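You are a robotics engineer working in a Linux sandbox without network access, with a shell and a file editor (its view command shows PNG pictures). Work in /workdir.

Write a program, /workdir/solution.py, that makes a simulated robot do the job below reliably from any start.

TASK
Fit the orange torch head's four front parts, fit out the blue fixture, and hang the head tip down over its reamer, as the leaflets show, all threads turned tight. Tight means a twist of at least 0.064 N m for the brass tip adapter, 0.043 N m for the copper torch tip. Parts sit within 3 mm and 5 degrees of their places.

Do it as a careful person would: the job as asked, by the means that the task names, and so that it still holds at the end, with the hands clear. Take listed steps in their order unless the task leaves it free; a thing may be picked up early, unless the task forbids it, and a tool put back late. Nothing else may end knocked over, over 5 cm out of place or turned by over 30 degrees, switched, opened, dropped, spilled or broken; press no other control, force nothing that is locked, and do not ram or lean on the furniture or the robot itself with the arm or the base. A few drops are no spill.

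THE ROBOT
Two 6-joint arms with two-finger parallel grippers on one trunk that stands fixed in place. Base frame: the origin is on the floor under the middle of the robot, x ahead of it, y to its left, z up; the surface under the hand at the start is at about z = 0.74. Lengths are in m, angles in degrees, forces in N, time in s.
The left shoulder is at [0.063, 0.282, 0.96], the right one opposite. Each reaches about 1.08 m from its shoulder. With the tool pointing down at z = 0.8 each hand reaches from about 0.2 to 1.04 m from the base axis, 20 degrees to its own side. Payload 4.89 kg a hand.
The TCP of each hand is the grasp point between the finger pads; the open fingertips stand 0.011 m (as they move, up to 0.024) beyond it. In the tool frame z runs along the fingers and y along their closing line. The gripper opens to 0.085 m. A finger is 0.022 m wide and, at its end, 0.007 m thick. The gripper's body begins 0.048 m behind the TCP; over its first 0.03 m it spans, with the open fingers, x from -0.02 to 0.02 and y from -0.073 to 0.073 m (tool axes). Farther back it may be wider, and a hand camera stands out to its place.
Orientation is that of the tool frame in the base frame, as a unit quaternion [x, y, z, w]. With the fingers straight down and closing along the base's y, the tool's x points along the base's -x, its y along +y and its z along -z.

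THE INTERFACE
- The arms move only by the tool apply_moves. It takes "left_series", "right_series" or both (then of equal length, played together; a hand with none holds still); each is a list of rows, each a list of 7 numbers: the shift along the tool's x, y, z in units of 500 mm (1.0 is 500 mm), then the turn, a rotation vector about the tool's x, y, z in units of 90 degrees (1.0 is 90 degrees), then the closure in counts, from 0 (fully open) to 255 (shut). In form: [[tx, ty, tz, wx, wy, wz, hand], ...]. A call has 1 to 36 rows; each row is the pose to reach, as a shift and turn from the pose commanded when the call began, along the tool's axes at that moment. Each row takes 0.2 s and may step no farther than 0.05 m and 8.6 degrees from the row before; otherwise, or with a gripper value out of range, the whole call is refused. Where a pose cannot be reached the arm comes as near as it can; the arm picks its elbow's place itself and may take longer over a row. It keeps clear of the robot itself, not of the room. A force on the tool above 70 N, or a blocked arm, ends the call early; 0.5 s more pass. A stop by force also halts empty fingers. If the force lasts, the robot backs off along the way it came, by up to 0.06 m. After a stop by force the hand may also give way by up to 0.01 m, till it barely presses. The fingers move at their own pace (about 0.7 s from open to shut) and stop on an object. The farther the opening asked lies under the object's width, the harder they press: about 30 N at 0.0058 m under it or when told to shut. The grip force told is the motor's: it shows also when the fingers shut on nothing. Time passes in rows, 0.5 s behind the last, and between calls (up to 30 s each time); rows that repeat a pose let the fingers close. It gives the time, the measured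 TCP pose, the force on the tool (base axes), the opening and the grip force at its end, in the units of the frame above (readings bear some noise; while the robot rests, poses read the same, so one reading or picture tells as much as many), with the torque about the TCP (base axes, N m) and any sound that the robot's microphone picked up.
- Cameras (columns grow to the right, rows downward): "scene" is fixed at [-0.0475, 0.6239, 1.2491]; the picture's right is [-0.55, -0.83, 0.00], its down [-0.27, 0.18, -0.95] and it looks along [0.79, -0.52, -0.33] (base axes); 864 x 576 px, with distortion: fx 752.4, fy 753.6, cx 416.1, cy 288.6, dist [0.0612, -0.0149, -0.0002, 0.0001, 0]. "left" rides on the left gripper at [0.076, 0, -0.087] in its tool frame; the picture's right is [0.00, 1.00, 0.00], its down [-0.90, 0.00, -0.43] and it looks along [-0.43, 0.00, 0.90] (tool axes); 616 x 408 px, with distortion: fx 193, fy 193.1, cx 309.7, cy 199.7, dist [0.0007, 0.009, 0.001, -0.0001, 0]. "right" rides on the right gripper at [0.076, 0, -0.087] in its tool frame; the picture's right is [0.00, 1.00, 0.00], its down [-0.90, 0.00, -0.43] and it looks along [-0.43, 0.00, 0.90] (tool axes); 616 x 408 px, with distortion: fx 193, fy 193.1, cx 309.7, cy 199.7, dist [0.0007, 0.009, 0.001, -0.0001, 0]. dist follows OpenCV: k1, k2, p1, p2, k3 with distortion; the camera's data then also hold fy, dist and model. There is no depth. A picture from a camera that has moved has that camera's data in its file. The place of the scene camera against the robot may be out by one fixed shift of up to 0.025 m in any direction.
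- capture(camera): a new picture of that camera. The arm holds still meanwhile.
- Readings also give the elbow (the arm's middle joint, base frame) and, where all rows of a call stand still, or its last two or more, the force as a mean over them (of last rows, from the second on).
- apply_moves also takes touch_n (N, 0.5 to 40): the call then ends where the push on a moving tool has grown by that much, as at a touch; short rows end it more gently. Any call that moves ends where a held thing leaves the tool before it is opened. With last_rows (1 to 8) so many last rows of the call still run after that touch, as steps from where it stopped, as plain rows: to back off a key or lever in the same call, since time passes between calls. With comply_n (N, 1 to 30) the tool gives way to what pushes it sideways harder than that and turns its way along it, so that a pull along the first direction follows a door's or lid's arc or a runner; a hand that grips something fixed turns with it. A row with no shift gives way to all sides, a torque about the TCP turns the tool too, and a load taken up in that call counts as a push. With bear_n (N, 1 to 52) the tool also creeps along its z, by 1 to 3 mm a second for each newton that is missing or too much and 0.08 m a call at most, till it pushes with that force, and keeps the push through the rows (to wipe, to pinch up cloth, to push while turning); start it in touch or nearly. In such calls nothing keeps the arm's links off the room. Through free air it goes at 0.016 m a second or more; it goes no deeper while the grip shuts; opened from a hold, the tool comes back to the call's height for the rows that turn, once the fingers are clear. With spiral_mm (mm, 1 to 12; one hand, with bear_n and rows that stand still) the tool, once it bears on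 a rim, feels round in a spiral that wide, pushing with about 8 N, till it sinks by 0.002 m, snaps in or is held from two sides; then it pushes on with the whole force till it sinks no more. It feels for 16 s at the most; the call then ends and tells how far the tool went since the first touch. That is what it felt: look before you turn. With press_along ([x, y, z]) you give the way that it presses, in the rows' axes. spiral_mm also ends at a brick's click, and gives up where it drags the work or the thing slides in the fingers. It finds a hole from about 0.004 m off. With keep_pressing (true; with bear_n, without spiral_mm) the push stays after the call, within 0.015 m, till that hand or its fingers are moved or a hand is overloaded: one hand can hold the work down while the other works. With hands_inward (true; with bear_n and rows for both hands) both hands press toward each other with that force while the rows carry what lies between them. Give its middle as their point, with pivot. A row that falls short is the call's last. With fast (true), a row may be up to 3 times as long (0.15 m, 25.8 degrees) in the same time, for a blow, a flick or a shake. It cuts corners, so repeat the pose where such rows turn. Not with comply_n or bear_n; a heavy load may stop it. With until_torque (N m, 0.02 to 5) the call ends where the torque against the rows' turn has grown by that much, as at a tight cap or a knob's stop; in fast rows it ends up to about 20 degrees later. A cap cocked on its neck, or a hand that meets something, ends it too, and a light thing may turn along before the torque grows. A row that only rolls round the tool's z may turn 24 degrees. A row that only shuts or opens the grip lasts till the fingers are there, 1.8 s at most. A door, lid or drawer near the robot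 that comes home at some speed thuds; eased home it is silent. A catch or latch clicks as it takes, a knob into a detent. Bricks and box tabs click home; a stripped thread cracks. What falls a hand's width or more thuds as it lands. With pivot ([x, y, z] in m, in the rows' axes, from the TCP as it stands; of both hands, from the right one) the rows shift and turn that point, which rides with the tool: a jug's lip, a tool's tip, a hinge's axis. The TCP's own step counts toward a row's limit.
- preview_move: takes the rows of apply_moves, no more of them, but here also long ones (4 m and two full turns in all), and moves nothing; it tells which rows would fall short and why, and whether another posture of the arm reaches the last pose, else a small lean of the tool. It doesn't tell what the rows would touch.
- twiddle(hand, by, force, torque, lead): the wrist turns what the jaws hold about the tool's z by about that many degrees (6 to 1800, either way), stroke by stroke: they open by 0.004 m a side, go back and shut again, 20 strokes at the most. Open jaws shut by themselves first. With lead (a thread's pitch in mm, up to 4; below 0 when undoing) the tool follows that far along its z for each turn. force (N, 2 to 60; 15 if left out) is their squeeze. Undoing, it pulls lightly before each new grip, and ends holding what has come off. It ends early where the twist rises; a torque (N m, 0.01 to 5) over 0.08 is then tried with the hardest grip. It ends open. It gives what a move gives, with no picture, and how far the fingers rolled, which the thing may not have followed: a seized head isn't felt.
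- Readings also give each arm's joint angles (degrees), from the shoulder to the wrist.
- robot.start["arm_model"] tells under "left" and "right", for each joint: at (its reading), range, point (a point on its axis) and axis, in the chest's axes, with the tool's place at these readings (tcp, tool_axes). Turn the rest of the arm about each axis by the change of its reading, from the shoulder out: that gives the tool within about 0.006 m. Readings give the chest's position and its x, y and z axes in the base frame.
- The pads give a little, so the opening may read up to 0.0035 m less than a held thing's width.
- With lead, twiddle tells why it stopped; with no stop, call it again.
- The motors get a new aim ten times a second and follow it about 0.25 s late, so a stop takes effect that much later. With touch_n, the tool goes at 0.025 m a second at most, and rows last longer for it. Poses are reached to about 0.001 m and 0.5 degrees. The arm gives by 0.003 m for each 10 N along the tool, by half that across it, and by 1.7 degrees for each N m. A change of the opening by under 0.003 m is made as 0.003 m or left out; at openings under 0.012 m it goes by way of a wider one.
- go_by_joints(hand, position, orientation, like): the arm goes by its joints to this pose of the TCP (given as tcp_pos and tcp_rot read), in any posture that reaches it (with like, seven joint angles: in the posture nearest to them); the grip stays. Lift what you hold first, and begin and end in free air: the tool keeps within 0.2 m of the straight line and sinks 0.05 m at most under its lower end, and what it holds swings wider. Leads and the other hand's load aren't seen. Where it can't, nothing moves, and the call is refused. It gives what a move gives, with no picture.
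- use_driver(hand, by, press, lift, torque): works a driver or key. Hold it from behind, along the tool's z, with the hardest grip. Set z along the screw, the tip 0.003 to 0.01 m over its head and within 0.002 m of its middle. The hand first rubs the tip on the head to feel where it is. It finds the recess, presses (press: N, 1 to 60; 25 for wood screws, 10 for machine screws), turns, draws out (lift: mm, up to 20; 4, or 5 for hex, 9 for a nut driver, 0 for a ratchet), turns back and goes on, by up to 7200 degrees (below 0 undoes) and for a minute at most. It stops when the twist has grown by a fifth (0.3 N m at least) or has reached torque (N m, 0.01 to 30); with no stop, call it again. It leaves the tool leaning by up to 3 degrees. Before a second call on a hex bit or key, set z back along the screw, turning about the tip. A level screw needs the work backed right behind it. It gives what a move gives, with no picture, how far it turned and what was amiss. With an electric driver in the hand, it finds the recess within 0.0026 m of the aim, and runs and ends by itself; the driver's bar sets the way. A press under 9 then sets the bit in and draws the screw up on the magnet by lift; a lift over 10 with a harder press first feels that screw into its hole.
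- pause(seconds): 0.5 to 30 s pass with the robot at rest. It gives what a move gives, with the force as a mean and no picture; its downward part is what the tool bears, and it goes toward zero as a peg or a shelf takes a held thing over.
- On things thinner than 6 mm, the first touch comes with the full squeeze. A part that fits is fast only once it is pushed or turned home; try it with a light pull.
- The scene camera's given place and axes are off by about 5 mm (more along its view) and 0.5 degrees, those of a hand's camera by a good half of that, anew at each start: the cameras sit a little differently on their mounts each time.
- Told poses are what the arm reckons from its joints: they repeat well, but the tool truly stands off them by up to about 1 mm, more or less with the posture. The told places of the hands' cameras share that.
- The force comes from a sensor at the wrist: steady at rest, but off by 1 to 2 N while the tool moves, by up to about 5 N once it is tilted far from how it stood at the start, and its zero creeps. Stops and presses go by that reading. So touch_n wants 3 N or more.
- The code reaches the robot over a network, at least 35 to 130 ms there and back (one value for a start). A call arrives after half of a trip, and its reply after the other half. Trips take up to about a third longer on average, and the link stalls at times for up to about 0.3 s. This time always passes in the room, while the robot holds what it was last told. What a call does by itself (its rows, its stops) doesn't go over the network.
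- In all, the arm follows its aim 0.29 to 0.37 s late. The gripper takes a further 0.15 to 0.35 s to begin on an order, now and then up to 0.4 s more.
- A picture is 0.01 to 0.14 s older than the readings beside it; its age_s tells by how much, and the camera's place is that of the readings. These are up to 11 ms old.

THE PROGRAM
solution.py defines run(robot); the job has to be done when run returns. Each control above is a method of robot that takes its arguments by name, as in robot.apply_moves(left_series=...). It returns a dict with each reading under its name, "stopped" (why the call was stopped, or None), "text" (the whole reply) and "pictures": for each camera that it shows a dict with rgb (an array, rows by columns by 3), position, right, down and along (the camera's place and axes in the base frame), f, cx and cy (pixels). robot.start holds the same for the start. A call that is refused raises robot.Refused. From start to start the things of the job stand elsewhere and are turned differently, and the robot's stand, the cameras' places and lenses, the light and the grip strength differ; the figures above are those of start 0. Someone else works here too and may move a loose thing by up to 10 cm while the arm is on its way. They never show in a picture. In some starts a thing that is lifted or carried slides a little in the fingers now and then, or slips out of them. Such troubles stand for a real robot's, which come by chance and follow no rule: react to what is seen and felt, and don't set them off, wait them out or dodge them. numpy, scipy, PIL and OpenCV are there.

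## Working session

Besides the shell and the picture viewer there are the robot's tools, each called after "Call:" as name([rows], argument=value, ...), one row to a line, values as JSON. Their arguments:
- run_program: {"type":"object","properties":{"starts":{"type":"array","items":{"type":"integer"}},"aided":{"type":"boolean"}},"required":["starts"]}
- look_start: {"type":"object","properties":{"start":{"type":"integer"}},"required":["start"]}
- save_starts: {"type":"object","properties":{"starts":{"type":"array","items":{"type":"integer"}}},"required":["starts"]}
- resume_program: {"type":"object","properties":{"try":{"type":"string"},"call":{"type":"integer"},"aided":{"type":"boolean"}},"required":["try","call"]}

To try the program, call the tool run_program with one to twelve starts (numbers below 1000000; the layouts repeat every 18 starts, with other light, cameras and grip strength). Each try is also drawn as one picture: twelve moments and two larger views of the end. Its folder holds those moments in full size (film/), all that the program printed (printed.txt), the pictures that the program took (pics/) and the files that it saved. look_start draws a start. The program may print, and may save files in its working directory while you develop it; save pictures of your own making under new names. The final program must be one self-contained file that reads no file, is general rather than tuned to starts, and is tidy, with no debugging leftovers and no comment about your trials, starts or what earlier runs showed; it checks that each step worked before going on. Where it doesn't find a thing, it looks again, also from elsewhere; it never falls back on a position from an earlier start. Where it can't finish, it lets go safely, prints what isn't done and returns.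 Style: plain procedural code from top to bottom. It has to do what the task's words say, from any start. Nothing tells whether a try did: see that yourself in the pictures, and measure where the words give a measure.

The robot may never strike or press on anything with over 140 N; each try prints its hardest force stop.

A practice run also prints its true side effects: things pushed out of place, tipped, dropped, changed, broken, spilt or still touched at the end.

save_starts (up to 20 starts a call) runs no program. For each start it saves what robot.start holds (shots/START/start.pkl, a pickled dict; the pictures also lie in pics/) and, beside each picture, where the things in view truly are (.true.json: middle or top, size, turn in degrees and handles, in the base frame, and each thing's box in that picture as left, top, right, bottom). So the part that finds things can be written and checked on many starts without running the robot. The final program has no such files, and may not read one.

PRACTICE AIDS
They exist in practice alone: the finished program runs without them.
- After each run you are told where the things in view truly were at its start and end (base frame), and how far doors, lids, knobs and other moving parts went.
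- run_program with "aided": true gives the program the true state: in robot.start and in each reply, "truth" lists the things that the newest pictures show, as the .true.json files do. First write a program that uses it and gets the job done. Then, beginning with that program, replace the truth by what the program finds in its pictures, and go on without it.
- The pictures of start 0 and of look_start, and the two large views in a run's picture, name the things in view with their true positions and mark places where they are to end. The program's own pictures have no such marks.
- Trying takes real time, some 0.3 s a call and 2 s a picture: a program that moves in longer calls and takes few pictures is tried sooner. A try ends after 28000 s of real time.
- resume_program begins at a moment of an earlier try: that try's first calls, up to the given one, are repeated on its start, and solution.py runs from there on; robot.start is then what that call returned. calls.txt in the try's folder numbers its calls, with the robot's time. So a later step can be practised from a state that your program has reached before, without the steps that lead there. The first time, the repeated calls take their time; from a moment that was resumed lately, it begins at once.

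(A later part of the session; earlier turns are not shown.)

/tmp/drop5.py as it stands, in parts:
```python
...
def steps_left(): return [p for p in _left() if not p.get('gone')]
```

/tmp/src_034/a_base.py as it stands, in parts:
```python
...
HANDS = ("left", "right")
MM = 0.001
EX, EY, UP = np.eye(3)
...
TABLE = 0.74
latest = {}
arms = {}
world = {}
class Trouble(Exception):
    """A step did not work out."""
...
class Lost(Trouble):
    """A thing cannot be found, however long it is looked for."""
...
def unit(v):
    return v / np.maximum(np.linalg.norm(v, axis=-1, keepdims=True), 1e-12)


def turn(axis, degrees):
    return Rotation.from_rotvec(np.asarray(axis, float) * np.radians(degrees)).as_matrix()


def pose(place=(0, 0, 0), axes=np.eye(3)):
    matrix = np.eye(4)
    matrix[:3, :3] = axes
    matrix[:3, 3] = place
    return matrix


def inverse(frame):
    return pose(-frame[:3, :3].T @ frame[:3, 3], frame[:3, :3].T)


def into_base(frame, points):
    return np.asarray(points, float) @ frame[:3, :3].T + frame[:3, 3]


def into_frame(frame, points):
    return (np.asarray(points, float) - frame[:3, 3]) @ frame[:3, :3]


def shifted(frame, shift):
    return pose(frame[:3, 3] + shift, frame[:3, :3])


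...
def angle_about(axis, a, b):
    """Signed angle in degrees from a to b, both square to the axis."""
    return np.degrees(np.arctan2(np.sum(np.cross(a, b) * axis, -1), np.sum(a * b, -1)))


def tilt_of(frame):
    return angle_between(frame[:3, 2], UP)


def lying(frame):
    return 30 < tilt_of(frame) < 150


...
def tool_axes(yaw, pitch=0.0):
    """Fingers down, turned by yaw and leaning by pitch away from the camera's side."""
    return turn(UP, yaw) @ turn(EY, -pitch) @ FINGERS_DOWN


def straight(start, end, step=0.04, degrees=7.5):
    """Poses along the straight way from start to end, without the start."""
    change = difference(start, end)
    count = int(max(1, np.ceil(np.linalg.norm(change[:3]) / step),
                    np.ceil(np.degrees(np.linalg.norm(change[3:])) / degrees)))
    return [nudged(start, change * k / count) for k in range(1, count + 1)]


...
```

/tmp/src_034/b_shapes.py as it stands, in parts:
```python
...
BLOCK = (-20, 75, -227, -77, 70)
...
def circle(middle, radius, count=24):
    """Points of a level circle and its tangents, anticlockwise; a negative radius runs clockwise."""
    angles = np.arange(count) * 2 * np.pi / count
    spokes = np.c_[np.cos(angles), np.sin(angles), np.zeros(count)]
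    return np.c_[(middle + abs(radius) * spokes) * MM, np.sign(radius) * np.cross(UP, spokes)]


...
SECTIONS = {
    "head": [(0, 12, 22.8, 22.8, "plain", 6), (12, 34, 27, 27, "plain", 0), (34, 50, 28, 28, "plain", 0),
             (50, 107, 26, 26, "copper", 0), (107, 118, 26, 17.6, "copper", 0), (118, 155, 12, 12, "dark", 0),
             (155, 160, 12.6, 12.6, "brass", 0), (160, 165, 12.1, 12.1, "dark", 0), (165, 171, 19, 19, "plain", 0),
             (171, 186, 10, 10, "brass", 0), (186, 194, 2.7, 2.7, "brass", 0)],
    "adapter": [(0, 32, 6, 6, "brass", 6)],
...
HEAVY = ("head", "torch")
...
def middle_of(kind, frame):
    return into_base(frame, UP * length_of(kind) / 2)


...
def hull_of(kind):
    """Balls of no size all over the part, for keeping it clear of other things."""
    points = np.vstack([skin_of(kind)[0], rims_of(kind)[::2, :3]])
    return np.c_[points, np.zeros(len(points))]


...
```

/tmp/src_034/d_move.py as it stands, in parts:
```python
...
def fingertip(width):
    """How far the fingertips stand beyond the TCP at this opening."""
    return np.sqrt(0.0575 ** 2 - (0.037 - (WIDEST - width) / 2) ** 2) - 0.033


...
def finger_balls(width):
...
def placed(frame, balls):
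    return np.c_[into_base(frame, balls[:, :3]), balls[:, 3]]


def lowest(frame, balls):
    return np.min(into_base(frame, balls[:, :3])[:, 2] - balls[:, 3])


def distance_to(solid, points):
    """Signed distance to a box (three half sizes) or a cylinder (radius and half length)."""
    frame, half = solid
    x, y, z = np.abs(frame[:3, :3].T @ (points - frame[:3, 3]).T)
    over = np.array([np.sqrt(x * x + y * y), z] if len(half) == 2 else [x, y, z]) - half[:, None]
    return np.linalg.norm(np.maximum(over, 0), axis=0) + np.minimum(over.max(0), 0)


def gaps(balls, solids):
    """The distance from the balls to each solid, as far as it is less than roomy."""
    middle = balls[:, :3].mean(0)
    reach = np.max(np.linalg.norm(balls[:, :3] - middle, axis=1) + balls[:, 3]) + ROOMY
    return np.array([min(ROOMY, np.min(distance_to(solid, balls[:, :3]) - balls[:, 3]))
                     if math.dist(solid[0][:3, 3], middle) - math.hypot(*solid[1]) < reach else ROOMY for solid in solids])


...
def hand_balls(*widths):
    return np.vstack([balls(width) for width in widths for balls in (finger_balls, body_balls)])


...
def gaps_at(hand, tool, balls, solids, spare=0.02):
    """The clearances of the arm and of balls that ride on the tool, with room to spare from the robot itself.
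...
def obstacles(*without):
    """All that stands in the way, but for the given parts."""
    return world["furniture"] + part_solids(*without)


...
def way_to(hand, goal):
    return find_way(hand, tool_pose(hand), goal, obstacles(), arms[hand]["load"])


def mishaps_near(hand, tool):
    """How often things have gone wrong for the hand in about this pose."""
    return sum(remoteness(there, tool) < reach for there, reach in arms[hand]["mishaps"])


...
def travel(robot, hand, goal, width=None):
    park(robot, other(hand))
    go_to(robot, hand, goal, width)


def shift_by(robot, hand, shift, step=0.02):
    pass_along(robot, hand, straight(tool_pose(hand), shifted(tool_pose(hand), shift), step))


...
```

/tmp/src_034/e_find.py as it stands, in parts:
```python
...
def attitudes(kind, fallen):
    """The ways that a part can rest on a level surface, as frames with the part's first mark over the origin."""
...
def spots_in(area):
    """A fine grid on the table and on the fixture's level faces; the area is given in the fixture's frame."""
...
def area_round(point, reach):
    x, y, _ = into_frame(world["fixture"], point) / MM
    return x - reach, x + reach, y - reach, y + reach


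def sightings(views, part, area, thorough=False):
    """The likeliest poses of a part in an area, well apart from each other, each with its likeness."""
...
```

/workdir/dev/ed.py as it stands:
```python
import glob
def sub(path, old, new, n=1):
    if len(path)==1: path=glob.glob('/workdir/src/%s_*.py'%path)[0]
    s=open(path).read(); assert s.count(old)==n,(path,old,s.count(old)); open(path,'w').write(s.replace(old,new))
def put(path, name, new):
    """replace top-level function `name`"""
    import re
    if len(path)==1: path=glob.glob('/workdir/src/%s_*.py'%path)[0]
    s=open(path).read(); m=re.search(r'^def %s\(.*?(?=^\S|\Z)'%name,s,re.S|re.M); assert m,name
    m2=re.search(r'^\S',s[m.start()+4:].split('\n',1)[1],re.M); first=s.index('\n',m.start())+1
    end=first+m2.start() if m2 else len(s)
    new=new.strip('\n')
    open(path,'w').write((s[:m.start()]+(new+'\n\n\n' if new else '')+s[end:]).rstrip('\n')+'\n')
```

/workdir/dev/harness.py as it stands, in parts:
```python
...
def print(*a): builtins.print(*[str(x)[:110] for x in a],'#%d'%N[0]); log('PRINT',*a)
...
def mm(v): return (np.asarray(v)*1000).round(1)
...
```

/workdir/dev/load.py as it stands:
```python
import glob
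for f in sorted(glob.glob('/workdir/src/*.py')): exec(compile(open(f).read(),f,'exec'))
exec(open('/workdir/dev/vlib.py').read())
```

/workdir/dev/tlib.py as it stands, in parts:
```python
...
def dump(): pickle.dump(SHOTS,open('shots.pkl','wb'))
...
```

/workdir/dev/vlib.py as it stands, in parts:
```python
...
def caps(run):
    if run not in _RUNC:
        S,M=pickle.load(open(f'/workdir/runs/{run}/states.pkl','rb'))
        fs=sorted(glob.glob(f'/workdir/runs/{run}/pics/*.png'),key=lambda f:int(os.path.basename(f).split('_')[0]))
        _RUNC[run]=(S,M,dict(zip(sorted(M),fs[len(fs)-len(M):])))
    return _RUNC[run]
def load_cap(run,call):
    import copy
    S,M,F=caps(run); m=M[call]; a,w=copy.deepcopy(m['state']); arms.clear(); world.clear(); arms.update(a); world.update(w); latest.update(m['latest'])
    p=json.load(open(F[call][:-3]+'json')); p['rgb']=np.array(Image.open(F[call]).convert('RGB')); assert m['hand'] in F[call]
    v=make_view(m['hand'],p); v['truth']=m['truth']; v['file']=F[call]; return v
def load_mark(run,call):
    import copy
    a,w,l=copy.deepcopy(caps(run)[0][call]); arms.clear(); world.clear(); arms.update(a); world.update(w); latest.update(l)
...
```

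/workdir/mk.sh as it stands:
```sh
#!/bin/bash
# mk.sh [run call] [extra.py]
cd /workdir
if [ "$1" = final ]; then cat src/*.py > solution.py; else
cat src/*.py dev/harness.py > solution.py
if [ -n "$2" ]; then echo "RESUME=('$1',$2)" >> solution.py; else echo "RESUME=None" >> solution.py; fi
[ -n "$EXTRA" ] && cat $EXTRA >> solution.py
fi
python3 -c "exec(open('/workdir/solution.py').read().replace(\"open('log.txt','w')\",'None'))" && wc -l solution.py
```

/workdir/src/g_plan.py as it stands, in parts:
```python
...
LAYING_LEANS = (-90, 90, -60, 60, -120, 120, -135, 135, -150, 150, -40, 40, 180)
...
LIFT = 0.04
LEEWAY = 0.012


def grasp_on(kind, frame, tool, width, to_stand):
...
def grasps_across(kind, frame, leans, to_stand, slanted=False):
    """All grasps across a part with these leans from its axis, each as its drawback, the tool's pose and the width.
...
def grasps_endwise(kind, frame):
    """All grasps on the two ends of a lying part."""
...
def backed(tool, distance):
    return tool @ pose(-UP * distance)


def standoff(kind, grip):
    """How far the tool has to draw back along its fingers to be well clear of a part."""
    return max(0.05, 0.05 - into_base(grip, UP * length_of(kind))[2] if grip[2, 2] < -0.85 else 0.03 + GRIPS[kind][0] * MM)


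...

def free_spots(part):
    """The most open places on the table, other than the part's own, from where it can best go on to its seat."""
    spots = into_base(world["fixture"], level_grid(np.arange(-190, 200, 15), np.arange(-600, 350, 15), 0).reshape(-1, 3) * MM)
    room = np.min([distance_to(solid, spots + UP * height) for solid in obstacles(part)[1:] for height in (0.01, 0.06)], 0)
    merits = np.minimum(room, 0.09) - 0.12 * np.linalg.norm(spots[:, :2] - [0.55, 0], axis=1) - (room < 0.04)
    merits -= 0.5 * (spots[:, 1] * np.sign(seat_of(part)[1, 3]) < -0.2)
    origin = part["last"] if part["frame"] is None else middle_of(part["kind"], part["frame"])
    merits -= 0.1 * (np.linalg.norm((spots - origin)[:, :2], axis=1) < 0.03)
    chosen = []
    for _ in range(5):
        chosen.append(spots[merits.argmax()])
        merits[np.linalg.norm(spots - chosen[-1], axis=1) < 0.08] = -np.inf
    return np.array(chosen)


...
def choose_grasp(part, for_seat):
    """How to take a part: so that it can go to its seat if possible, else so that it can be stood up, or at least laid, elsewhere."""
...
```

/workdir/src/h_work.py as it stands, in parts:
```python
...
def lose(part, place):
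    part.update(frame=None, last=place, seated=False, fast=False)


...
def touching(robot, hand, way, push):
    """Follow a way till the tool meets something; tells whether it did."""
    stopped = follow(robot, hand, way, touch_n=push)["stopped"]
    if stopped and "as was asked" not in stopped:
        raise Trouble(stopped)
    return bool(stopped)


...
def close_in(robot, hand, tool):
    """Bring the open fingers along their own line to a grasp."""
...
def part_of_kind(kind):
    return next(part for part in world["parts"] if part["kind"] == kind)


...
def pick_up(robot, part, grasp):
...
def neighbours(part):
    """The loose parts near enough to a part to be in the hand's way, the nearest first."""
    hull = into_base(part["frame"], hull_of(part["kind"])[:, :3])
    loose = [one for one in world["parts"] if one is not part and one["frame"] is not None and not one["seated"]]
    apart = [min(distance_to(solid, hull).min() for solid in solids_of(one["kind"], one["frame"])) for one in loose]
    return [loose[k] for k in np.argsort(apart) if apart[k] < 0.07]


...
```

View /tmp/m.png

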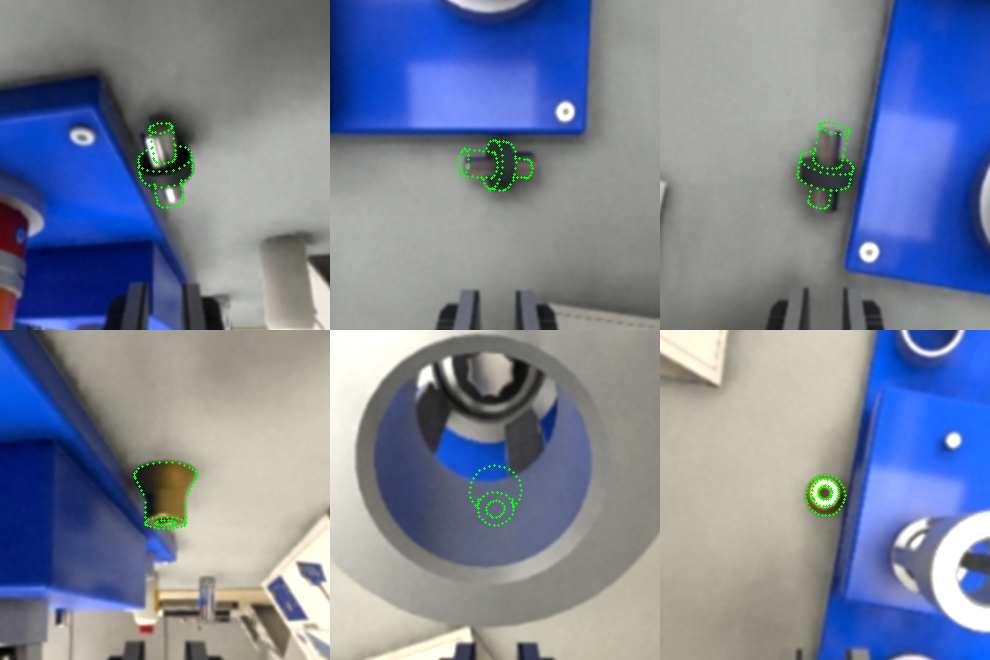

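```bash
cd /workdir && cat > /tmp/t5.py <<'EOF'
exec(open('/workdir/dev/load.py').read())
import collections
for run,kind in (('037_start64','reamer'),('037_start68','spray cup')):
    S,M,F=caps(run); end={'reamer':201,'spray cup':257}[kind]
    c=[c for c in sorted(M) if c<=end][-1]
    v=load_cap(run,c); part=part_of_kind(kind); frame=part['frame']
    if kind=='reamer':
        views=[load_cap(run,k) for k in [c for c in sorted(M) if c<=end][-3:]]; part=part_of_kind(kind)
        frame=part['frame']=sightings(views,part,area_round(middle_of(kind,frame),40),True)[0][0]
    pickle.dump((arms,world,latest),open('/tmp/state_%s.pkl'%kind[:3],'wb'))
    print(arms['left']['range'].T)
    solids=obstacles(part)
    names=['table']+['leaf']*4+['plate','block','tray','frame']+['post']*7+[p['kind'] for p in world['parts'] if p['frame'] is not None and p is not part for _ in SECTIONS[p['kind']]]+['trunk','trunk','parked']
    sets={'lay':grasps_across(kind,frame,LAYING_LEANS,False)}
    if lying(frame): sets.update(end=grasps_endwise(kind,frame),slant=grasps_across(kind,frame,LAYING_LEANS,False,True))
    for name,cands in sets.items():
        res=[]
        for d,tool,w in cands:
            for h in HANDS:
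                grip=inverse(tool)@frame
                g=np.min([gaps_at(h,t,hand_balls(w,w+.007),solids) for t in (tool,backed(tool,standoff(kind,grip)),shifted(tool,UP*LIFT))],0)
                res.append((round(g.min()*1000,1),names[g.argmin()],h,round(np.degrees(np.arctan2(-grip[0,2],-grip[2,2]))),round(angle_about(UP,-EX,tool[:3,0]*[1,1,0]))))
        res.sort(reverse=True); print(kind,name,len(res),[tuple(map(str,r)) for r in res[:7]])
EOF
python3 /tmp/t5.py
```

```text
[[-170.  -95.    2.  -66. -170. -175.]
 [ 170.  112.  164.  273.  170.  175.]]
reamer lay 232 [('-7.0', 'plate', 'right', '135', '93'), ('-7.0', 'plate', 'right', '-135', '-87'), ('-7.1', 'plate', 'right', '150', '93'), ('-7.1', 'plate', 'right', '135', '93'), ('-7.1', 'plate', 'right', '-135', '-87'), ('-7.1', 'plate', 'right', '-150', '-87'), ('-7.2', 'plate', 'right', '135', '93')]
reamer end 12 [('-46.7', 'nozzle', 'left', '180', '3'), ('-47.0', 'nozzle', 'left', '180', '3'), ('-47.0', 'nozzle', 'left', '180', '3'), ('-1000.0', 'table', 'right', '180', '3'), ('-1000.0', 'table', 'right', '180', '3'), ('-1000.0', 'table', 'right', '180', '3'), ('-1000.0', 'table', 'right', '180', '-177')]
reamer slant 634 [('0.6', 'table', 'left', '60', '115'), ('-0.6', 'plate', 'left', '120', '84'), ('-0.6', 'plate', 'left', '-120', '-96'), ('-1.2', 'plate', 'left', '135', '80'), ('-1.2', 'plate', 'left', '-135', '-100'), ('-1.5', 'plate', 'left', '120', '84'), ('-1.5', 'plate', 'left', '-120', '-96')]
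[[-170.  -95.    2.  -66. -170. -175.]
 [ 170.  112.  164.  273.  170.  175.]]
spray cup lay 2016 [('-9.0', 'block', 'right', '120', '-75'), ('-9.0', 'block', 'right', '120', '-75'), ('-9.0', 'block', 'left', '120', '75'), ('-9.0', 'block', 'left', '120', '75'), ('-9.1', 'block', 'right', '150', '-75'), ('-9.1', 'block', 'right', '-150', '105'), ('-9.6', 'block', 'right', '150', '-75')]
```

```bash
cd /workdir && cat > /tmp/e4.py <<'EOF'
exec(open('/workdir/dev/ed.py').read())
sub('g','LEEWAY = 0.012\n','LEEWAY = 0.012\nSHOVE = 0.07\n')
sub('g','''def free_spots(part):
''','''def openness(part, spots):
    """How well some spots suit a part: clear of all else, and near the middle of the arms' reach."""
    room = np.min([distance_to(solid, spots + UP * height) for solid in obstacles(part)[1:] for height in (0.01, 0.06)], 0)
    return np.minimum(room, 0.09) - 0.12 * np.linalg.norm(spots[:, :2] - [0.55, 0], axis=1) - (room < 0.04)


def free_spots(part):
''')
sub('g','''    room = np.min([distance_to(solid, spots + UP * height) for solid in obstacles(part)[1:] for height in (0.01, 0.06)], 0)
    merits = np.minimum(room, 0.09) - 0.12 * np.linalg.norm(spots[:, :2] - [0.55, 0], axis=1) - (room < 0.04)
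    merits -= 0.5 * (spots''','''    merits = openness(part, spots) - 0.5 * (spots''')
open('/workdir/src/g_plan.py','a').write('''

def choose_shove(part):
    """How to push a loose part toward more room: the hand, and its poses at the start and the end; None if there is no way."""
    hull, solids = placed(part["frame"], hull_of(part["kind"])), obstacles(part)
    foot, apart = np.r_[middle_of(part["kind"], part["frame"])[:2], hull[:, 2].min()], gaps(hull, solids)
    if foot[2] > TABLE + BLOCK[4] * MM + 0.01 or apart.min() < -0.004:
        return None
    ways = circle(np.zeros(3), 1 / MM)[:, :3]
    for way in ways[np.argsort(-openness(part, foot + SHOVE * ways))]:
        shifts = np.linspace(0 * way, SHOVE * way, 6)
        if any(np.any(gaps(placed(pose(shift), hull), solids) < np.minimum(apart - 0.003, 0)) for shift in shifts):
            continue
        behind = foot + way * (np.min((hull[:, :3] - foot) @ way) - 0.016)
        for height, pitch, quarter, hand in itertools.product((0.004, 0.019), (0, 25, -25), range(4), HANDS):
            start = backed(pose(behind, tool_axes(angle_about(UP, EX, way) + 90 * quarter, pitch)), fingertip(0))
            start = shifted(start, UP * (foot[2] + height - lowest(start, finger_balls(0))))
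            checks = [(backed(shifted(start, shift), back), solids if shift.any() else obstacles()) for shift in shifts for back in (0, SHOVE)]
            if height < np.ptp(hull[:, 2]) - 0.003 and not mishaps_near(hand, start) and all(
                    gaps_at(hand, tool, hand_balls(0), near).min() > 0.002 for tool, near in checks):
                return hand, start, shifted(start, shifts[-1])
    return None
''')
put('h','fetch','''def shove(robot, part, hand, start, end):
    """Push a part along with the shut fingertips; the same push is not tried twice."""
    way = (end - start)[:3, 3]
    arms[hand]["mishaps"].append((start, 0.02))
    travel(robot, hand, backed(start, SHOVE), 0)
    lose(part, middle_of(part["kind"], part["frame"]) + way / 2)
    close_in(robot, hand, start)
    touching(robot, hand, straight(start, end, 0.004), 10)
    shift_by(robot, hand, -0.1 * way - SHOVE * start[:3, 2], 0.012)


def fetch(robot, part):
    """Bring a part to its seat, or to where it is easier to take; if it is hemmed in, move a neighbour away or push it clear."""
    for one in [part] + neighbours(part):
        grasp = choose_grasp(one, one is part)
        if grasp is not None:
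            pick_up(robot, one, grasp)
            (put_on_seat if grasp["purpose"] == "seat" else set_down)(robot, one)
            return
    push = choose_shove(part)
    if push is None:
        lose(part, middle_of(part["kind"], part["frame"]))
        raise Trouble("no hand can get at it")
    shove(robot, part, *push)
''')
EOF
python3 /tmp/e4.py && cat > /tmp/t6.py <<'EOF'
exec(open('/workdir/dev/load.py').read())
for kind in ('reamer','spray cup'):
    a,w,l=pickle.load(open('/tmp/state_%s.pkl'%kind[:3],'rb')); arms.update(a); world.update(w); latest.update(l)
    part=part_of_kind(kind)
    for k in range(3):
        t=time.time(); r=choose_shove(part)
        if r is None: print(kind,'none'); break
        h,s,e=r; print(kind,h,mm(into_frame(world['fixture'],s[:3,3])),mm((e-s)[:3,3]),s[:3,2].round(2),s[:3,0].round(2),'%.1fs'%(time.time()-t), way_to(h,backed(s,SHOVE)) is not None)
        part['frame']=shifted(part['frame'],(e-s)[:3,3]*.88); g=choose_grasp(part,True); print('  ->',g and (g['purpose'],g['hand'],round(g['cost'],1)))
        if g: break
EOF
python3 /tmp/t6.py
```

```text
reamer left [84.2 37.  45. ] [ 49.5 -49.5   0. ] [-0.3  -0.3  -0.91] [-0.64 -0.64  0.42] 0.3s True
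  -> ('stand', 'left', np.float64(12.0))
spray cup none
```

```bash
cd /workdir && cat > /tmp/e5.py <<'EOF'
exec(open('/workdir/dev/ed.py').read())
sub('g','''        for height, pitch, quarter, hand in itertools.product((0.004, 0.019), (0, 25, -25), range(4), HANDS):
            start = backed(pose(behind, tool_axes(angle_about(UP, EX, way) + 90 * quarter, pitch)), fingertip(0))
''','''        for height, hinge, quarter, hand in itertools.product((0.004, 0.019), (0 * EX, EY, -EY, EX, -EX), range(4), HANDS):
            start = backed(pose(behind, turn(hinge, 20) @ tool_axes(angle_about(UP, EX, way) + 90 * quarter)), fingertip(0))
''')
EOF
python3 /tmp/e5.py && python3 /tmp/t6.py && cat > /tmp/t7.py <<'EOF'
# random resting poses near the fixture: how often is there neither a grasp nor a shove?
exec(open('/workdir/dev/load.py').read())
import collections
seed=int(sys.argv[1]); rng=np.random.default_rng(seed); T=time.time(); tally=collections.Counter()
runs=[os.path.basename(r) for r in sorted(glob.glob('/workdir/runs/034*'))]
while time.time()-T<480:
    run=rng.choice(runs); S=caps(run)[0]; load_mark(run,rng.choice(sorted(S))); part=steps_left()[0]; kind=part['kind']
    if kind in HEAVY or any(p['frame'] is None for p in world['parts']): continue
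    for h in HANDS: arms[h]['mishaps']=[]
    A=attitudes(kind,True); F=A[rng.integers(len(A))] if rng.random()<.8 else A[-1]
    sp=spots_in((-150,150,-400,280)); solids=obstacles(part)
    for k in range(300):
        G=shifted(F,sp[rng.integers(len(sp))]); hull=placed(G,hull_of(kind)); g=gaps(hull,solids); up=gaps(hull+[0,0,.012,0],solids)
        side=[a for a,b in zip(g,up) if b-a<.008]
        if g.min()>-.0005 and min(side,default=1)<.005: break
    else: continue
    part['frame']=G; out=[]; where=mm(into_frame(world['fixture'],middle_of(kind,G))).round()
    for k in range(4):
        g=choose_grasp(part,True)
        if g: out.append(g['purpose']); break
        r=choose_shove(part)
        if r is None: out.append('NONE'); break
        out.append('shove'); arms[r[0]]['mishaps'].append((r[1],.02)); part['frame']=shifted(part['frame'],(r[2]-r[1])[:3,3]*.88)
    tally[' '.join(out)]+=1
    if len(out)>1 or out==['NONE']: print(run,kind,where,'tilt %.0f'%tilt_of(G),out,flush=True)
print(dict(tally))
EOF
nproc; (timeout 570 python3 /tmp/t7.py 1 > /tmp/o1 2>&1 & timeout 570 python3 /tmp/t7.py 2 > /tmp/o2 2>&1; wait); cat /tmp/o1 /tmp/o2
```

```text
reamer left [85.2 29.7 45.5] [ 49.5 -49.5   0. ] [-0.34  0.   -0.94] [-0.66  0.71  0.24] 0.2s True
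  -> ('stand', 'left', np.float64(12.0))
spray cup right [ 103.5 -195.5   28.7] [ 0. 70.  0.] [ 0.    0.34 -0.94] [ 1. -0. -0.] 2.6s True
  -> None
spray cup right [103.6 -67.9  28.7] [  0. -70.   0.] [ 0.    0.34 -0.94] [ 1. -0. -0.] 3.0s True
  -> None
spray cup right [ 103.5 -195.5   28.7] [ 0. 70.  0.] [ 0.    0.34 -0.94] [ 1. -0. -0.] 3.7s True
  -> None
2
034_start135 spray cup [100. -30.  13.] tilt 180 ['NONE']
034_start132 spray cup [  80. -250.   30.] tilt 77 ['shove', 'stand']
034_start132 tip [27. 33. 21.] tilt 90 ['NONE']
034_start134 diffuser [-32. -85.  26.] tilt 90 ['NONE']
034_start139 diffuser [  42. -248.   26.] tilt 90 ['NONE']
034_start134 spray cup [  8. -58.  30.] tilt 77 ['NONE']
034_start135 spray cup [-12.  45.  30.] tilt 77 ['shove', 'stand']
034_start139 diffuser [ -35. -218.   26.] tilt 90 ['NONE']
034_start135 nozzle [  16. -243.   29.] tilt 90 ['shove', 'lay']
034_start139 tip [ -50. -377.    5.] tilt 90 ['shove', 'stand']
034_start133 tip [ -40. -247.   21.] tilt 90 ['NONE']
034_start133 reserve [ -55. -232.   29.] tilt 90 ['NONE']
034_start137 diffuser [  98. -255.   10.] tilt 90 ['NONE']
034_start139 adapter [ 95. -58.   6.] tilt 90 ['shove', 'shove', 'NONE']
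034_start134 adapter [100.  52.   6.] tilt 90 ['NONE']
034_start138 adapter [-140.   58.    6.] tilt 90 ['shove', 'stand']
034_start135 adapter [ -60. -180.   22.] tilt 90 ['NONE']
034_start134 reserve [-45. -28.  29.] tilt 90 ['NONE']
034_start135 tip [  -4. -252.   21.] tilt 90 ['NONE']
034_start132 reamer [ -98. -189.   13.] tilt 110 ['shove', 'lay']
034_start135 flask [  65. -141.   89.] tilt 90 ['NONE']
034_start137 spray cup [-122. -372.   14.] tilt 77 ['NONE']
{'NONE': 15, 'stand': 44, 'lay': 80, 'shove stand': 4, 'shove lay': 2, 'shove shove NONE': 1}
034_start139 adapter [-95. -82.   6.] tilt 90 ['shove', 'shove', 'shove', 'NONE']
034_start137 spray cup [ -72. -352.   14.] tilt 77 ['shove', 'stand']
034_start139 tip [-12. -58.  21.] tilt 90 ['NONE']
034_start138 tip [-10.  40.  21.] tilt 90 ['NONE']
034_start136 diffuser [ 98. -40.  10.] tilt 90 ['shove', 'lay']
034_start138 spatter cup [ 42. -50.  33.] tilt 180 ['NONE']
034_start137 adapter [100. -42.   6.] tilt 90 ['shove', 'lay']
034_start138 adapter [  55. -345.    6.] tilt 90 ['shove', 'lay']
034_start137 tip [ 112. -178.    5.] tilt 90 ['NONE']
034_start139 reamer [ 98. -53.  13.] tilt 110 ['shove', 'lay']
034_start133 tip [ -34. -198.   21.] tilt 90 ['NONE']
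034_start135 reamer [  5. -57.  29.] tilt 63 ['NONE']
034_start139 reamer [  -2. -282.   29.] tilt 110 ['shove', 'lay']
034_start134 tip [ -60. -117.   21.] tilt 90 ['shove', 'stand']
034_start138 reamer [92.  5. 19.] tilt 180 ['shove', 'lay']
034_start139 tip [ -3. -65.  21.] tilt 90 ['NONE']
034_start137 adapter [-10. -48.  22.] tilt 90 ['NONE']
034_start138 spray cup [ 32. -45.  30.] tilt 77 ['NONE']
034_start135 tip [ 142. -158.    5.] tilt 90 ['NONE']
{'stand': 54, 'shove shove shove NONE': 1, 'lay': 77, 'shove stand': 2, 'NONE': 10, 'shove lay': 6}
```

```bash
cd /workdir && cat > /tmp/e6.py <<'EOF'
exec(open('/workdir/dev/ed.py').read())
sub('g','SHOVE = 0.07\n','SHOVES = (0.04, 0.08, 0.14)\nRUN_UP = 0.07\n')
put('g','choose_shove','''def choose_shove(part):
    """How to push a loose part toward more room: the hand, and its poses at the start and the end; None if there is no way."""
    hull, solids = placed(part["frame"], hull_of(part["kind"])), obstacles(part)
    foot, apart = np.r_[middle_of(part["kind"], part["frame"])[:2], hull[:, 2].min()], gaps(hull, solids)
    if foot[2] > TABLE + BLOCK[4] * MM + 0.01 or apart.min() < -0.004:
        return None
    ways = np.vstack([circle(np.zeros(3), length / MM)[:, :3] for length in SHOVES])
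    gains = openness(part, foot + ways) - 0.1 * np.linalg.norm(ways, axis=1)
    for way in ways[np.argsort(-gains)]:
        shifts = np.linspace(0 * way, way, 8)
        if into_frame(world["fixture"], foot + way)[0] < -0.17 or any(
                np.any(gaps(placed(pose(shift), hull), solids) < np.minimum(apart - 0.003, 0)) for shift in shifts):
            continue
        behind = foot + unit(way) * (np.min((hull[:, :3] - foot) @ unit(way)) - 0.016)
        for height, hinge, quarter, hand in itertools.product((0.004, 0.019), (0 * EX, EY, -EY, EX, -EX), range(4), HANDS):
            start = backed(pose(behind, turn(hinge, 20) @ tool_axes(angle_about(UP, EX, way) + 90 * quarter)), fingertip(0))
            start = shifted(start, UP * (foot[2] + height - lowest(start, finger_balls(0))))
            if height < np.ptp(hull[:, 2]) - 0.003 and not mishaps_near(hand, start) and all(
                    gaps_at(hand, backed(shifted(start, shift), back), hand_balls(0), solids if shift.any() else obstacles()).min() > 0.002
                    for shift in shifts for back in (0, RUN_UP)):
                return hand, start, shifted(start, way)
    return None
''')
sub('h','backed(start, SHOVE)','backed(start, RUN_UP)')
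sub('h','-0.1 * way - SHOVE * start[:3, 2]','-0.006 * unit(way) - RUN_UP * start[:3, 2]')
sub('h','+ way / 2)','+ way)')
EOF
python3 /tmp/e6.py && sed -i 's/SHOVE/RUN_UP/; s/\*\.88/*.94/' /tmp/t6.py /tmp/t7.py && python3 /tmp/t6.py && cat > /tmp/stop3.py <<'EOF'
_fit=fit; FIRST=[]
def fit(robot,part):
    FIRST.append(part['kind'])
    if part['kind']!=FIRST[0] or len(FIRST)>8: raise Lost('stop here')
    _fit(robot,part)
EOF
EXTRA=/tmp/stop3.py ./mk.sh 037_start64 188
```

```text
reamer left [85.2 29.7 45.5] [ 56.6 -56.6   0. ] [-0.34  0.   -0.94] [-0.66  0.71  0.24] 0.2s True
  -> ('stand', 'left', np.float64(16.1))
spray cup right [ 103.5 -195.5   28.7] [ 0. 40.  0.] [ 0.    0.34 -0.94] [ 1. -0. -0.] 6.8s True
  -> None
spray cup right [103.5 -91.9  28.7] [  0. -40.   0.] [ 0.    0.34 -0.94] [ 1. -0. -0.] 5.2s True
  -> None
spray cup right [ 103.5 -195.5   28.7] [ 0. 40.  0.] [ 0.    0.34 -0.94] [ 1. -0. -0.] 4.9s True
  -> None
2189 solution.py
```

Call:
resume_program(try="037_start64", call=188, aided=true)

```text
start 64: the program ran to its end; ended at 714 s after 59 calls; force stops 0; side effects: none; picture: runs/038_start64/film.png
truly, at the start (base frame, m): reamer middle [0.735, 0.336, 0.759], turned -141.0 degrees; head rest middle [0.528, -0.229, 0.8], turned 93.0 degrees; small oil flask middle [0.848, 0.09, 0.786], turned 2.0 degrees; yellow spatter cup middle [0.589, -0.405, 0.757], turned 109.0 degrees; silver reserve nozzle middle [0.544, -0.059, 0.776], turned 99.0 degrees; silver reserve nozzle middle [0.79, -0.124, 0.776], turned 107.0 degrees; silver reserve nozzle middle [0.521, -0.429, 0.776], turned -6.0 degrees; orange torch head middle [0.675, 0.235, 0.853], turned -90.0 degrees; brass spray cup middle [0.656, -0.158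, 0.753], turned 90.0 degrees; brass tip adapter middle [0.58, 0.334, 0.756], turned -83.0 degrees; white gas diffuser middle [0.56, 0.52, 0.751], turned -137.0 degrees; copper torch tip middle [0.73, 0.425, 0.766], turned -90.0 degrees; copper torch nozzle middle [0.805, 0.297, 0.776], turned -146.0 degrees; fixture leaflet middle [0.975, -0.16, 0.873], turned -89.0 degrees
truly, at the end (base frame, m): reamer middle [0.7, 0.115, 0.832], turned -94.0 degrees; head rest middle [0.528, -0.229, 0.8], turned 93.0 degrees; small oil flask middle [0.848, 0.09, 0.786], turned 2.0 degrees; yellow spatter cup middle [0.589, -0.405, 0.757], turned 109.0 degrees; silver reserve nozzle middle [0.544, -0.059, 0.776], turned 99.0 degrees; silver reserve nozzle middle [0.79, -0.124, 0.776], turned 107.0 degrees; silver reserve nozzle middle [0.521, -0.429, 0.776], turned -6.0 degrees; orange torch head middle [0.675, 0.235, 0.853], turned -92.0 degrees; brass spray cup middle [0.656, -0.158, 0.753], turned 90.0 degrees; copper torch nozzle middle [0.675, 0.235, 0.964], turned 12.0 degrees
Stopped: stop here #246
Not known to be in place: rest, spray cup, flask, spatter cup, reserve, reserve, reserve, torch #247
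```

```bash
cd /workdir && cat > /tmp/e7.py <<'EOF'
exec(open('/workdir/dev/ed.py').read())
sub('g','for height, hinge, quarter, hand in itertools.product((0.004, 0.019), (0 * EX, EY, -EY, EX, -EX), range(4), HANDS):',
 'for height, hinge, yaw, hand in itertools.product((0.004, 0.019), (0 * EX, EY, -EY, EX, -EX), SHOVING_YAWS, HANDS):')
sub('g','+ 90 * quarter))','+ yaw))')
sub('g','RUN_UP = 0.07\n','SHOVING_YAWS = [quarter + swerve for swerve in (0, 30, -30) for quarter in (0, 90, 180, 270)]\nRUN_UP = 0.07\n')
EOF
python3 /tmp/e7.py && python3 /tmp/t6.py; grep -A14 -m1 NOGRASP runs/038_start64/log.txt | cut -c1-170
```

```text
reamer left [85.2 29.7 45.5] [ 56.6 -56.6   0. ] [-0.34  0.   -0.94] [-0.66  0.71  0.24] 0.5s True
  -> ('stand', 'left', np.float64(16.1))
spray cup right [ 103.5 -195.5   28.7] [ 0. 40.  0.] [ 0.    0.34 -0.94] [ 1. -0. -0.] 21.2s True
  -> None
spray cup right [103.5 -91.9  28.7] [  0. -40.   0.] [ 0.    0.34 -0.94] [ 1. -0. -0.] 17.8s True
  -> None
spray cup right [ 103.5 -195.5   28.7] [ 0. 40.  0.] [ 0.    0.34 -0.94] [ 1. -0. -0.] 14.3s True
  -> None
  NOGRASP reamer
   #201 t594  l n27 [0.7841, 0.2662, 0.8513] F[0.2, -1.2, 1.1] w0.0 g36 
   #202 t595  l n3 [0.7773, 0.2658, 0.8321] F[0.1, -1.5, 0.8] w0.0 g36 
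   #203 t599 {'touch_n': 6} l n13 [0.7597, 0.2664, 0.7856] F[0.0, -1.3, 1.4] w0.0 g36 
   #204 t603 {'touch_n': 10} l n20 [0.8181, 0.2099, 0.7855] F[-0.1, -0.8, 1.3] w0.0 g36 
   #205 t605  l n6 [0.8369, 0.2137, 0.8509] F[-0.3, -1.4, 0.9] w0.0 g37 
MARK reamer 205 real 567
   #206 t610  l n17 [0.8279, 0.1575, 0.9163] F[-0.5, -0.3, -0.6] w14.0 g0 
   #207 capture left
   #208 t614  l n16 [0.8608, 0.1861, 0.9163] F[-1.3, -0.9, 0.0] w14.0 g0 
   #209 capture left
   #210 t619  l n16 [0.8277, 0.2135, 0.9161] F[-0.6, -0.8, -0.5] w14.0 g0 
   #211 capture left
  sight reamer 3 0.39 [806.5 206.7 752.7] tilt 110.0 az 110; 0.26 [858.6 108.  758.7] tilt 0.0 az -131
   #212 t633  l n36 [0.8042, 0.1977, 0.8333] F[-1.1, -1.4, -0.1] w14.0 g0 
```

```bash
cd /workdir && cat > /tmp/t8.py <<'EOF'
exec(open('/workdir/dev/load.py').read())
a,w,l=pickle.load(open('/tmp/state_spr.pkl','rb')); arms.update(a); world.update(w); latest.update(l)
part=part_of_kind('spray cup'); hull,solids=placed(part['frame'],hull_of('spray cup')),obstacles(part)
names=['table']+['leaf']*4+['plate','block','tray','frame']+['post']*7+[p['kind'] for p in world['parts'] if p['frame'] is not None and p is not part for _ in SECTIONS[p['kind']]]+['trunk','trunk','parked']
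foot=np.r_[middle_of('spray cup',part['frame'])[:2],hull[:,2].min()]
for way in ([0,.08,0],[0,-.08,0],[0,-.14,0],[.02,-.077,0],[.02,.077,0]):
    way=np.array(way); behind=foot+unit(way)*(-.033); res=[]
    for (k,hinge),yaw,hand in itertools.product(enumerate((0*EX,EY,-EY,EX,-EX)),SHOVING_YAWS,HANDS):
        s=backed(pose(behind,turn(hinge,20)@tool_axes(angle_about(UP,EX,way)+yaw)),fingertip(0)); s=shifted(s,UP*(foot[2]+.019-lowest(s,finger_balls(0))))
        G=np.array([gaps_at(hand,backed(shifted(s,sh),b),hand_balls(0),solids) for sh in np.linspace(0*way,way,4) for b in (0,RUN_UP)])
        i,j=np.unravel_index(G.argmin(),G.shape); res.append((round(float(G.min())*1000,1),names[j],int(i),k,yaw,hand))
    print(way,sorted(res,reverse=True)[:4])
for y in range(-330,100,30):
    part['frame']=shifted(part['frame'],into_base(world['fixture'],[.1035,y*MM,0])*[1,1,0]-part['frame'][:3,3]*[1,1,0]); g=choose_grasp(part,True); print(y,g and (g['purpose'],round(g['cost'])),end='; ',flush=True)
EOF
python3 /tmp/t8.py
```

```text
[0.   0.08 0.  ] [(8.5, 'block', 0, 3, 90, 'right'), (3.6, 'block', 0, 3, 300, 'right'), (3.6, 'block', 0, 3, 120, 'right'), (-1.0, 'block', 2, 3, 60, 'right')]
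[ 0.   -0.08  0.  ] [(3.6, 'block', 6, 3, 300, 'right'), (3.6, 'block', 6, 3, 120, 'right'), (-1.0, 'block', 4, 3, 240, 'right'), (-3.5, 'block', 6, 3, 150, 'right')]
[ 0.   -0.14  0.  ] [(3.6, 'block', 4, 3, 300, 'right'), (3.6, 'block', 4, 3, 120, 'right'), (-1.0, 'block', 2, 3, 240, 'right'), (-3.5, 'block', 4, 3, 150, 'right')]
[ 0.02  -0.077  0.   ] [(-1.6, 'block', 0, 3, 90, 'right'), (-3.6, 'block', 0, 3, 240, 'right'), (-8.7, 'rest', 0, 3, 300, 'right'), (-8.7, 'rest', 0, 3, 120, 'right')]
[0.02  0.077 0.   ] [(-1.8, 'block', 0, 3, 90, 'right'), (-4.2, 'rest', 6, 3, 300, 'right'), (-5.6, 'block', 0, 3, 150, 'right'), (-5.6, 'block', 0, 3, -30, 'right')]
-330 ('lay', 18); -300 ('lay', 19); -270 ('lay', 24); -240 ('lay', 25); -210 ('lay', 25); -180 ('lay', 26); -150 None; -120 None; -90 None; -60 None; -30 None; 0 None; 30 None; 60 ('lay', 15); 90 ('lay', 14); 
```

```bash
cd /workdir && cat > /tmp/e8.py <<'EOF'
exec(open('/workdir/dev/ed.py').read())
sub('g','gains = openness(part, foot + ways) - 0.1 * np.linalg.norm(ways, axis=1)','gains = sum(openness(part, foot + ways + UP * level) for level in (0, 0.05, 0.1)) - 0.1 * np.linalg.norm(ways, axis=1)')
EOF
python3 /tmp/e8.py && python3 /tmp/t6.py; EXTRA=/tmp/stop3.py ./mk.sh 037_start68 244
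```

```text
reamer left [85.2 29.7 45.5] [ 56.6 -56.6   0. ] [-0.34  0.   -0.94] [-0.66  0.71  0.24] 0.3s True
  -> ('stand', 'left', np.float64(16.1))
spray cup right [ 103.5 -129.5   45. ] [   0. -140.    0.] [ 0.    0.34 -0.94] [-0.87 -0.47 -0.17] 13.3s True
  -> ('lay', 'right', np.float64(20.4))
2190 solution.py
```

Call:
resume_program(try="037_start68", call=244, aided=true)

```text
start 68: the program ran to its end; ended at 1175 s after 165 calls; force stops 0; side effects: none; picture: runs/039_start68/film.png
truly, at the start (base frame, m): reamer middle [0.773, 0.278, 0.753], turned 63.0 degrees; head rest middle [0.696, -0.351, 0.8], turned 82.0 degrees; small oil flask middle [0.79, -0.365, 0.786], turned 41.0 degrees; yellow spatter cup middle [0.65, -0.465, 0.757], turned -169.0 degrees; silver reserve nozzle middle [0.58, -0.181, 0.776], turned -159.0 degrees; silver reserve nozzle middle [0.877, -0.44, 0.776], turned 106.0 degrees; silver reserve nozzle middle [0.639, -0.026, 0.776], turned -177.0 degrees; orange torch head middle [0.775, 0.135, 0.853], turned -90.0 degrees; brass spray cup middle [0.907, -0.146, 0.753], turned 65.0 degrees; brass tip adapter middle [1.002, 0.051, 0.756], turned -4.0 degrees; white gas diffuser middle [0.567, 0.286, 0.751], turned -103.0 degrees; copper torch tip middle [0.825, 0.363, 0.754], turned -81.0 degrees; copper torch nozzle middle [0.737, 0.404, 0.776], turned 59.0 degrees
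truly, at the end (base frame, m): reamer middle [0.8, 0.015, 0.832], turned -140.0 degrees; head rest middle [0.8, 0.014, 0.87], turned 96.0 degrees; small oil flask middle [0.79, -0.365, 0.786], turned 41.0 degrees; yellow spatter cup middle [0.65, -0.465, 0.757], turned -169.0 degrees; silver reserve nozzle middle [0.58, -0.181, 0.776], turned -159.0 degrees; silver reserve nozzle middle [0.877, -0.44, 0.776], turned 106.0 degrees; silver reserve nozzle middle [0.639, -0.026, 0.776], turned -177.0 degrees; orange torch head middle [0.775, 0.135, 0.853], turned -92.0 degrees; brass spray cup middle [0.8, -0.062, 0.823], turned -90.0 degrees; copper torch nozzle middle [0.775, 0.135, 0.964], turned 89.0 degrees
spray cup: it is no longer where it was #277
spray cup: stopped in row 6 (left hand): the held thing left the tool; the commanded pose is now the measured  #358
Stopped: stop here #408
Not known to be in place: flask, spatter cup, reserve, reserve, reserve, torch #409
```

```bash
cd /workdir && grep -A8 -m1 NOGRASP runs/039_start68/log.txt | cut -c1-150; grep -E "^  (grasp|pregrasp|inspected|seated)|PRINT|NOGRASP" runs/039_start68/log.txt | cut -c1-170; sed -n '/^def choose_shove/,$p' src/g_plan.py; awk 'length>140{print FILENAME": "FNR": "length}' src/*.py
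```

```text
  NOGRASP spray cup
   #258 t788  l n26 [0.4007, 0.5207, 1.118] F[0.6, -0.1, 0.2] w13.5 g0 
   #259 t796  r n30 [0.879, -0.0167, 0.8507] F[-0.6, -0.6, -0.8] w0.0 g28 
   #260 t798  r n3 [0.8796, -0.0111, 0.8314] F[-0.3, -1.1, -0.4] w0.0 g27 
   #261 t801 {'touch_n': 6} r n13 [0.8803, 0.0064, 0.7849] F[-0.7, -0.6, -0.6] w0.0 g27 
   #262 t809 {'touch_n': 10} r n36 [0.8791, -0.1334, 0.7852] F[-0.1, 0.5, 0.7] w0.0 g27 
   #263 t811  r n6 [0.8789, -0.1522, 0.8504] F[-0.2, -0.7, -0.8] w0.0 g27 
MARK spray cup 263 real 568
   #264 t816  r n21 [0.8745, -0.1864, 0.9132] F[-0.9, 0.1, -1.5] w14.0 g0 
  inspected spray cup True [878.7 -18.5 752.4] tilt 180.0 az -141 ERR [ 0.7  0.5 -0.6] true tilt 180
  NOGRASP spray cup
  inspected spray cup True [ 876.8 -151.   753.2] tilt 180.0 az 99 ERR [-0.2 -0.   0.2] true tilt 180
  grasp spray cup lay right cost 20.7 room 0.012 [-4.   0.  16.8] lean -150.0 side 0.0
  pregrasp spray cup like 0.19 moved [-0.6  0.3 -0. ] [ 876.3 -150.8  753.2] tilt 180.0 az 97 ERR [-0.7  0.2  0.2] true tilt 180
PRINT spray cup: it is no longer where it was
  inspected spray cup True [ 876.7 -151.2  753.1] tilt 180.0 az 90 ERR [-0.3 -0.2  0.1] true tilt 180
  grasp spray cup lay right cost 24.4 room 0.02 [ 0.   0.  14.7] lean 180.0 side 0.0
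  pregrasp spray cup like 0.60 moved [ 0.3  0.4 -0.1] [ 877.  -150.8  753.1] tilt 180.0 az 81 ERR [-0.   0.2  0.1] true tilt 180
  grasp spray cup lay left cost 12.6 room 0.02 [-2.6 -0.  17.8] lean -120.0 side -0.0
  pregrasp spray cup like 0.54 moved [-0.8  0.1 -0.2] [584.4  75.3 753. ] tilt 179.3 az -74
  grasp spray cup stand right cost 4.7 room 0.02 [-19.1   0.   25.8] lean -60.0 side 0.0
  pregrasp spray cup like 0.61 moved [-4.6  1.7 -0.1] [595.  107.5 753.5] tilt 77.0 az -127 ERR [ 0.   0.5 -0.5] true tilt 77
  grasp spray cup seat left cost 0.7 room 0.02 [ 0.  -0.  34.8] lean -0.0 side 0.0
  pregrasp spray cup like 0.74 moved [ 0.7 -0.3  0.1] [585.   75.8 753.1] tilt 0.1 az -70 ERR [ 0.  -0.2  0.1] true tilt 0
PRINT spray cup: stopped in row 6 (left hand): the held thing left the tool; the commanded pose is now the measured one
  inspected spray cup True [556.7  99.8 754.2] tilt 77.0 az 141 ERR [-0.3  0.8  0.2] true tilt 77
  grasp spray cup stand left cost 4.0 room 0.02 [-19.1  -0.   25.8] lean -60.0 side 0.0
  pregrasp spray cup like 0.66 moved [-0.1  0.1 -0.1] [556.6 100.  754.1] tilt 77.0 az 141 ERR [-0.4  1.   0.1] true tilt 77
  grasp spray cup seat left cost 0.1 room 0.02 [-0.   0.  34.8] lean -0.0 side 0.0
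  pregrasp spray cup like 0.68 moved [2.  0.4 0.1] [585.8  75.2 753.1] tilt 0.0 az -30 ERR [0.8 0.2 0.1] true tilt 0
  seated spray cup share 0.81 [0.5 0.5 1.5] [800.1 -61.3 824.5] tilt 0.1 az 91 ERR [0.1 0.7 0.5] true tilt 0
  seated spray cup share 0.78 [0.7 0.6 0.1] [800.3 -61.2 823.1] tilt 0.1 az -163 ERR [0.3 0.8 0.1] true tilt 0
PRINT Stopped: stop here
PRINT Not known to be in place: flask, spatter cup, reserve, reserve, reserve, torch
def choose_shove(part):
    """How to push a loose part toward more room: the hand, and its poses at the start and the end; None if there is no way."""
    hull, solids = placed(part["frame"], hull_of(part["kind"])), obstacles(part)
    foot, apart = np.r_[middle_of(part["kind"], part["frame"])[:2], hull[:, 2].min()], gaps(hull, solids)
    if foot[2] > TABLE + BLOCK[4] * MM + 0.01 or apart.min() < -0.004:
        return None
    ways = np.vstack([circle(np.zeros(3), length / MM)[:, :3] for length in SHOVES])
    gains = sum(openness(part, foot + ways + UP * level) for level in (0, 0.05, 0.1)) - 0.1 * np.linalg.norm(ways, axis=1)
    for way in ways[np.argsort(-gains)]:
        shifts = np.linspace(0 * way, way, 8)
        if into_frame(world["fixture"], foot + way)[0] < -0.17 or any(
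                np.any(gaps(placed(pose(shift), hull), solids) < np.minimum(apart - 0.003, 0)) for shift in shifts):
            continue
        behind = foot + unit(way) * (np.min((hull[:, :3] - foot) @ unit(way)) - 0.016)
        for height, hinge, yaw, hand in itertools.product((0.004, 0.019), (0 * EX, EY, -EY, EX, -EX), SHOVING_YAWS, HANDS):
            start = backed(pose(behind, turn(hinge, 20) @ tool_axes(angle_about(UP, EX, way) + yaw)), fingertip(0))
            start = shifted(start, UP * (foot[2] + height - lowest(start, finger_balls(0))))
            if height < np.ptp(hull[:, 2]) - 0.003 and not mishaps_near(hand, start) and all(
                    gaps_at(hand, backed(shifted(start, shift), back), hand_balls(0), solids if shift.any() else obstacles()).min() > 0.002
                    for shift in shifts for back in (0, RUN_UP)):
                return hand, start, shifted(start, way)
    return None
src/e_find.py: 311: 142
src/g_plan.py: 195: 142
src/h_work.py: 108: 154
```

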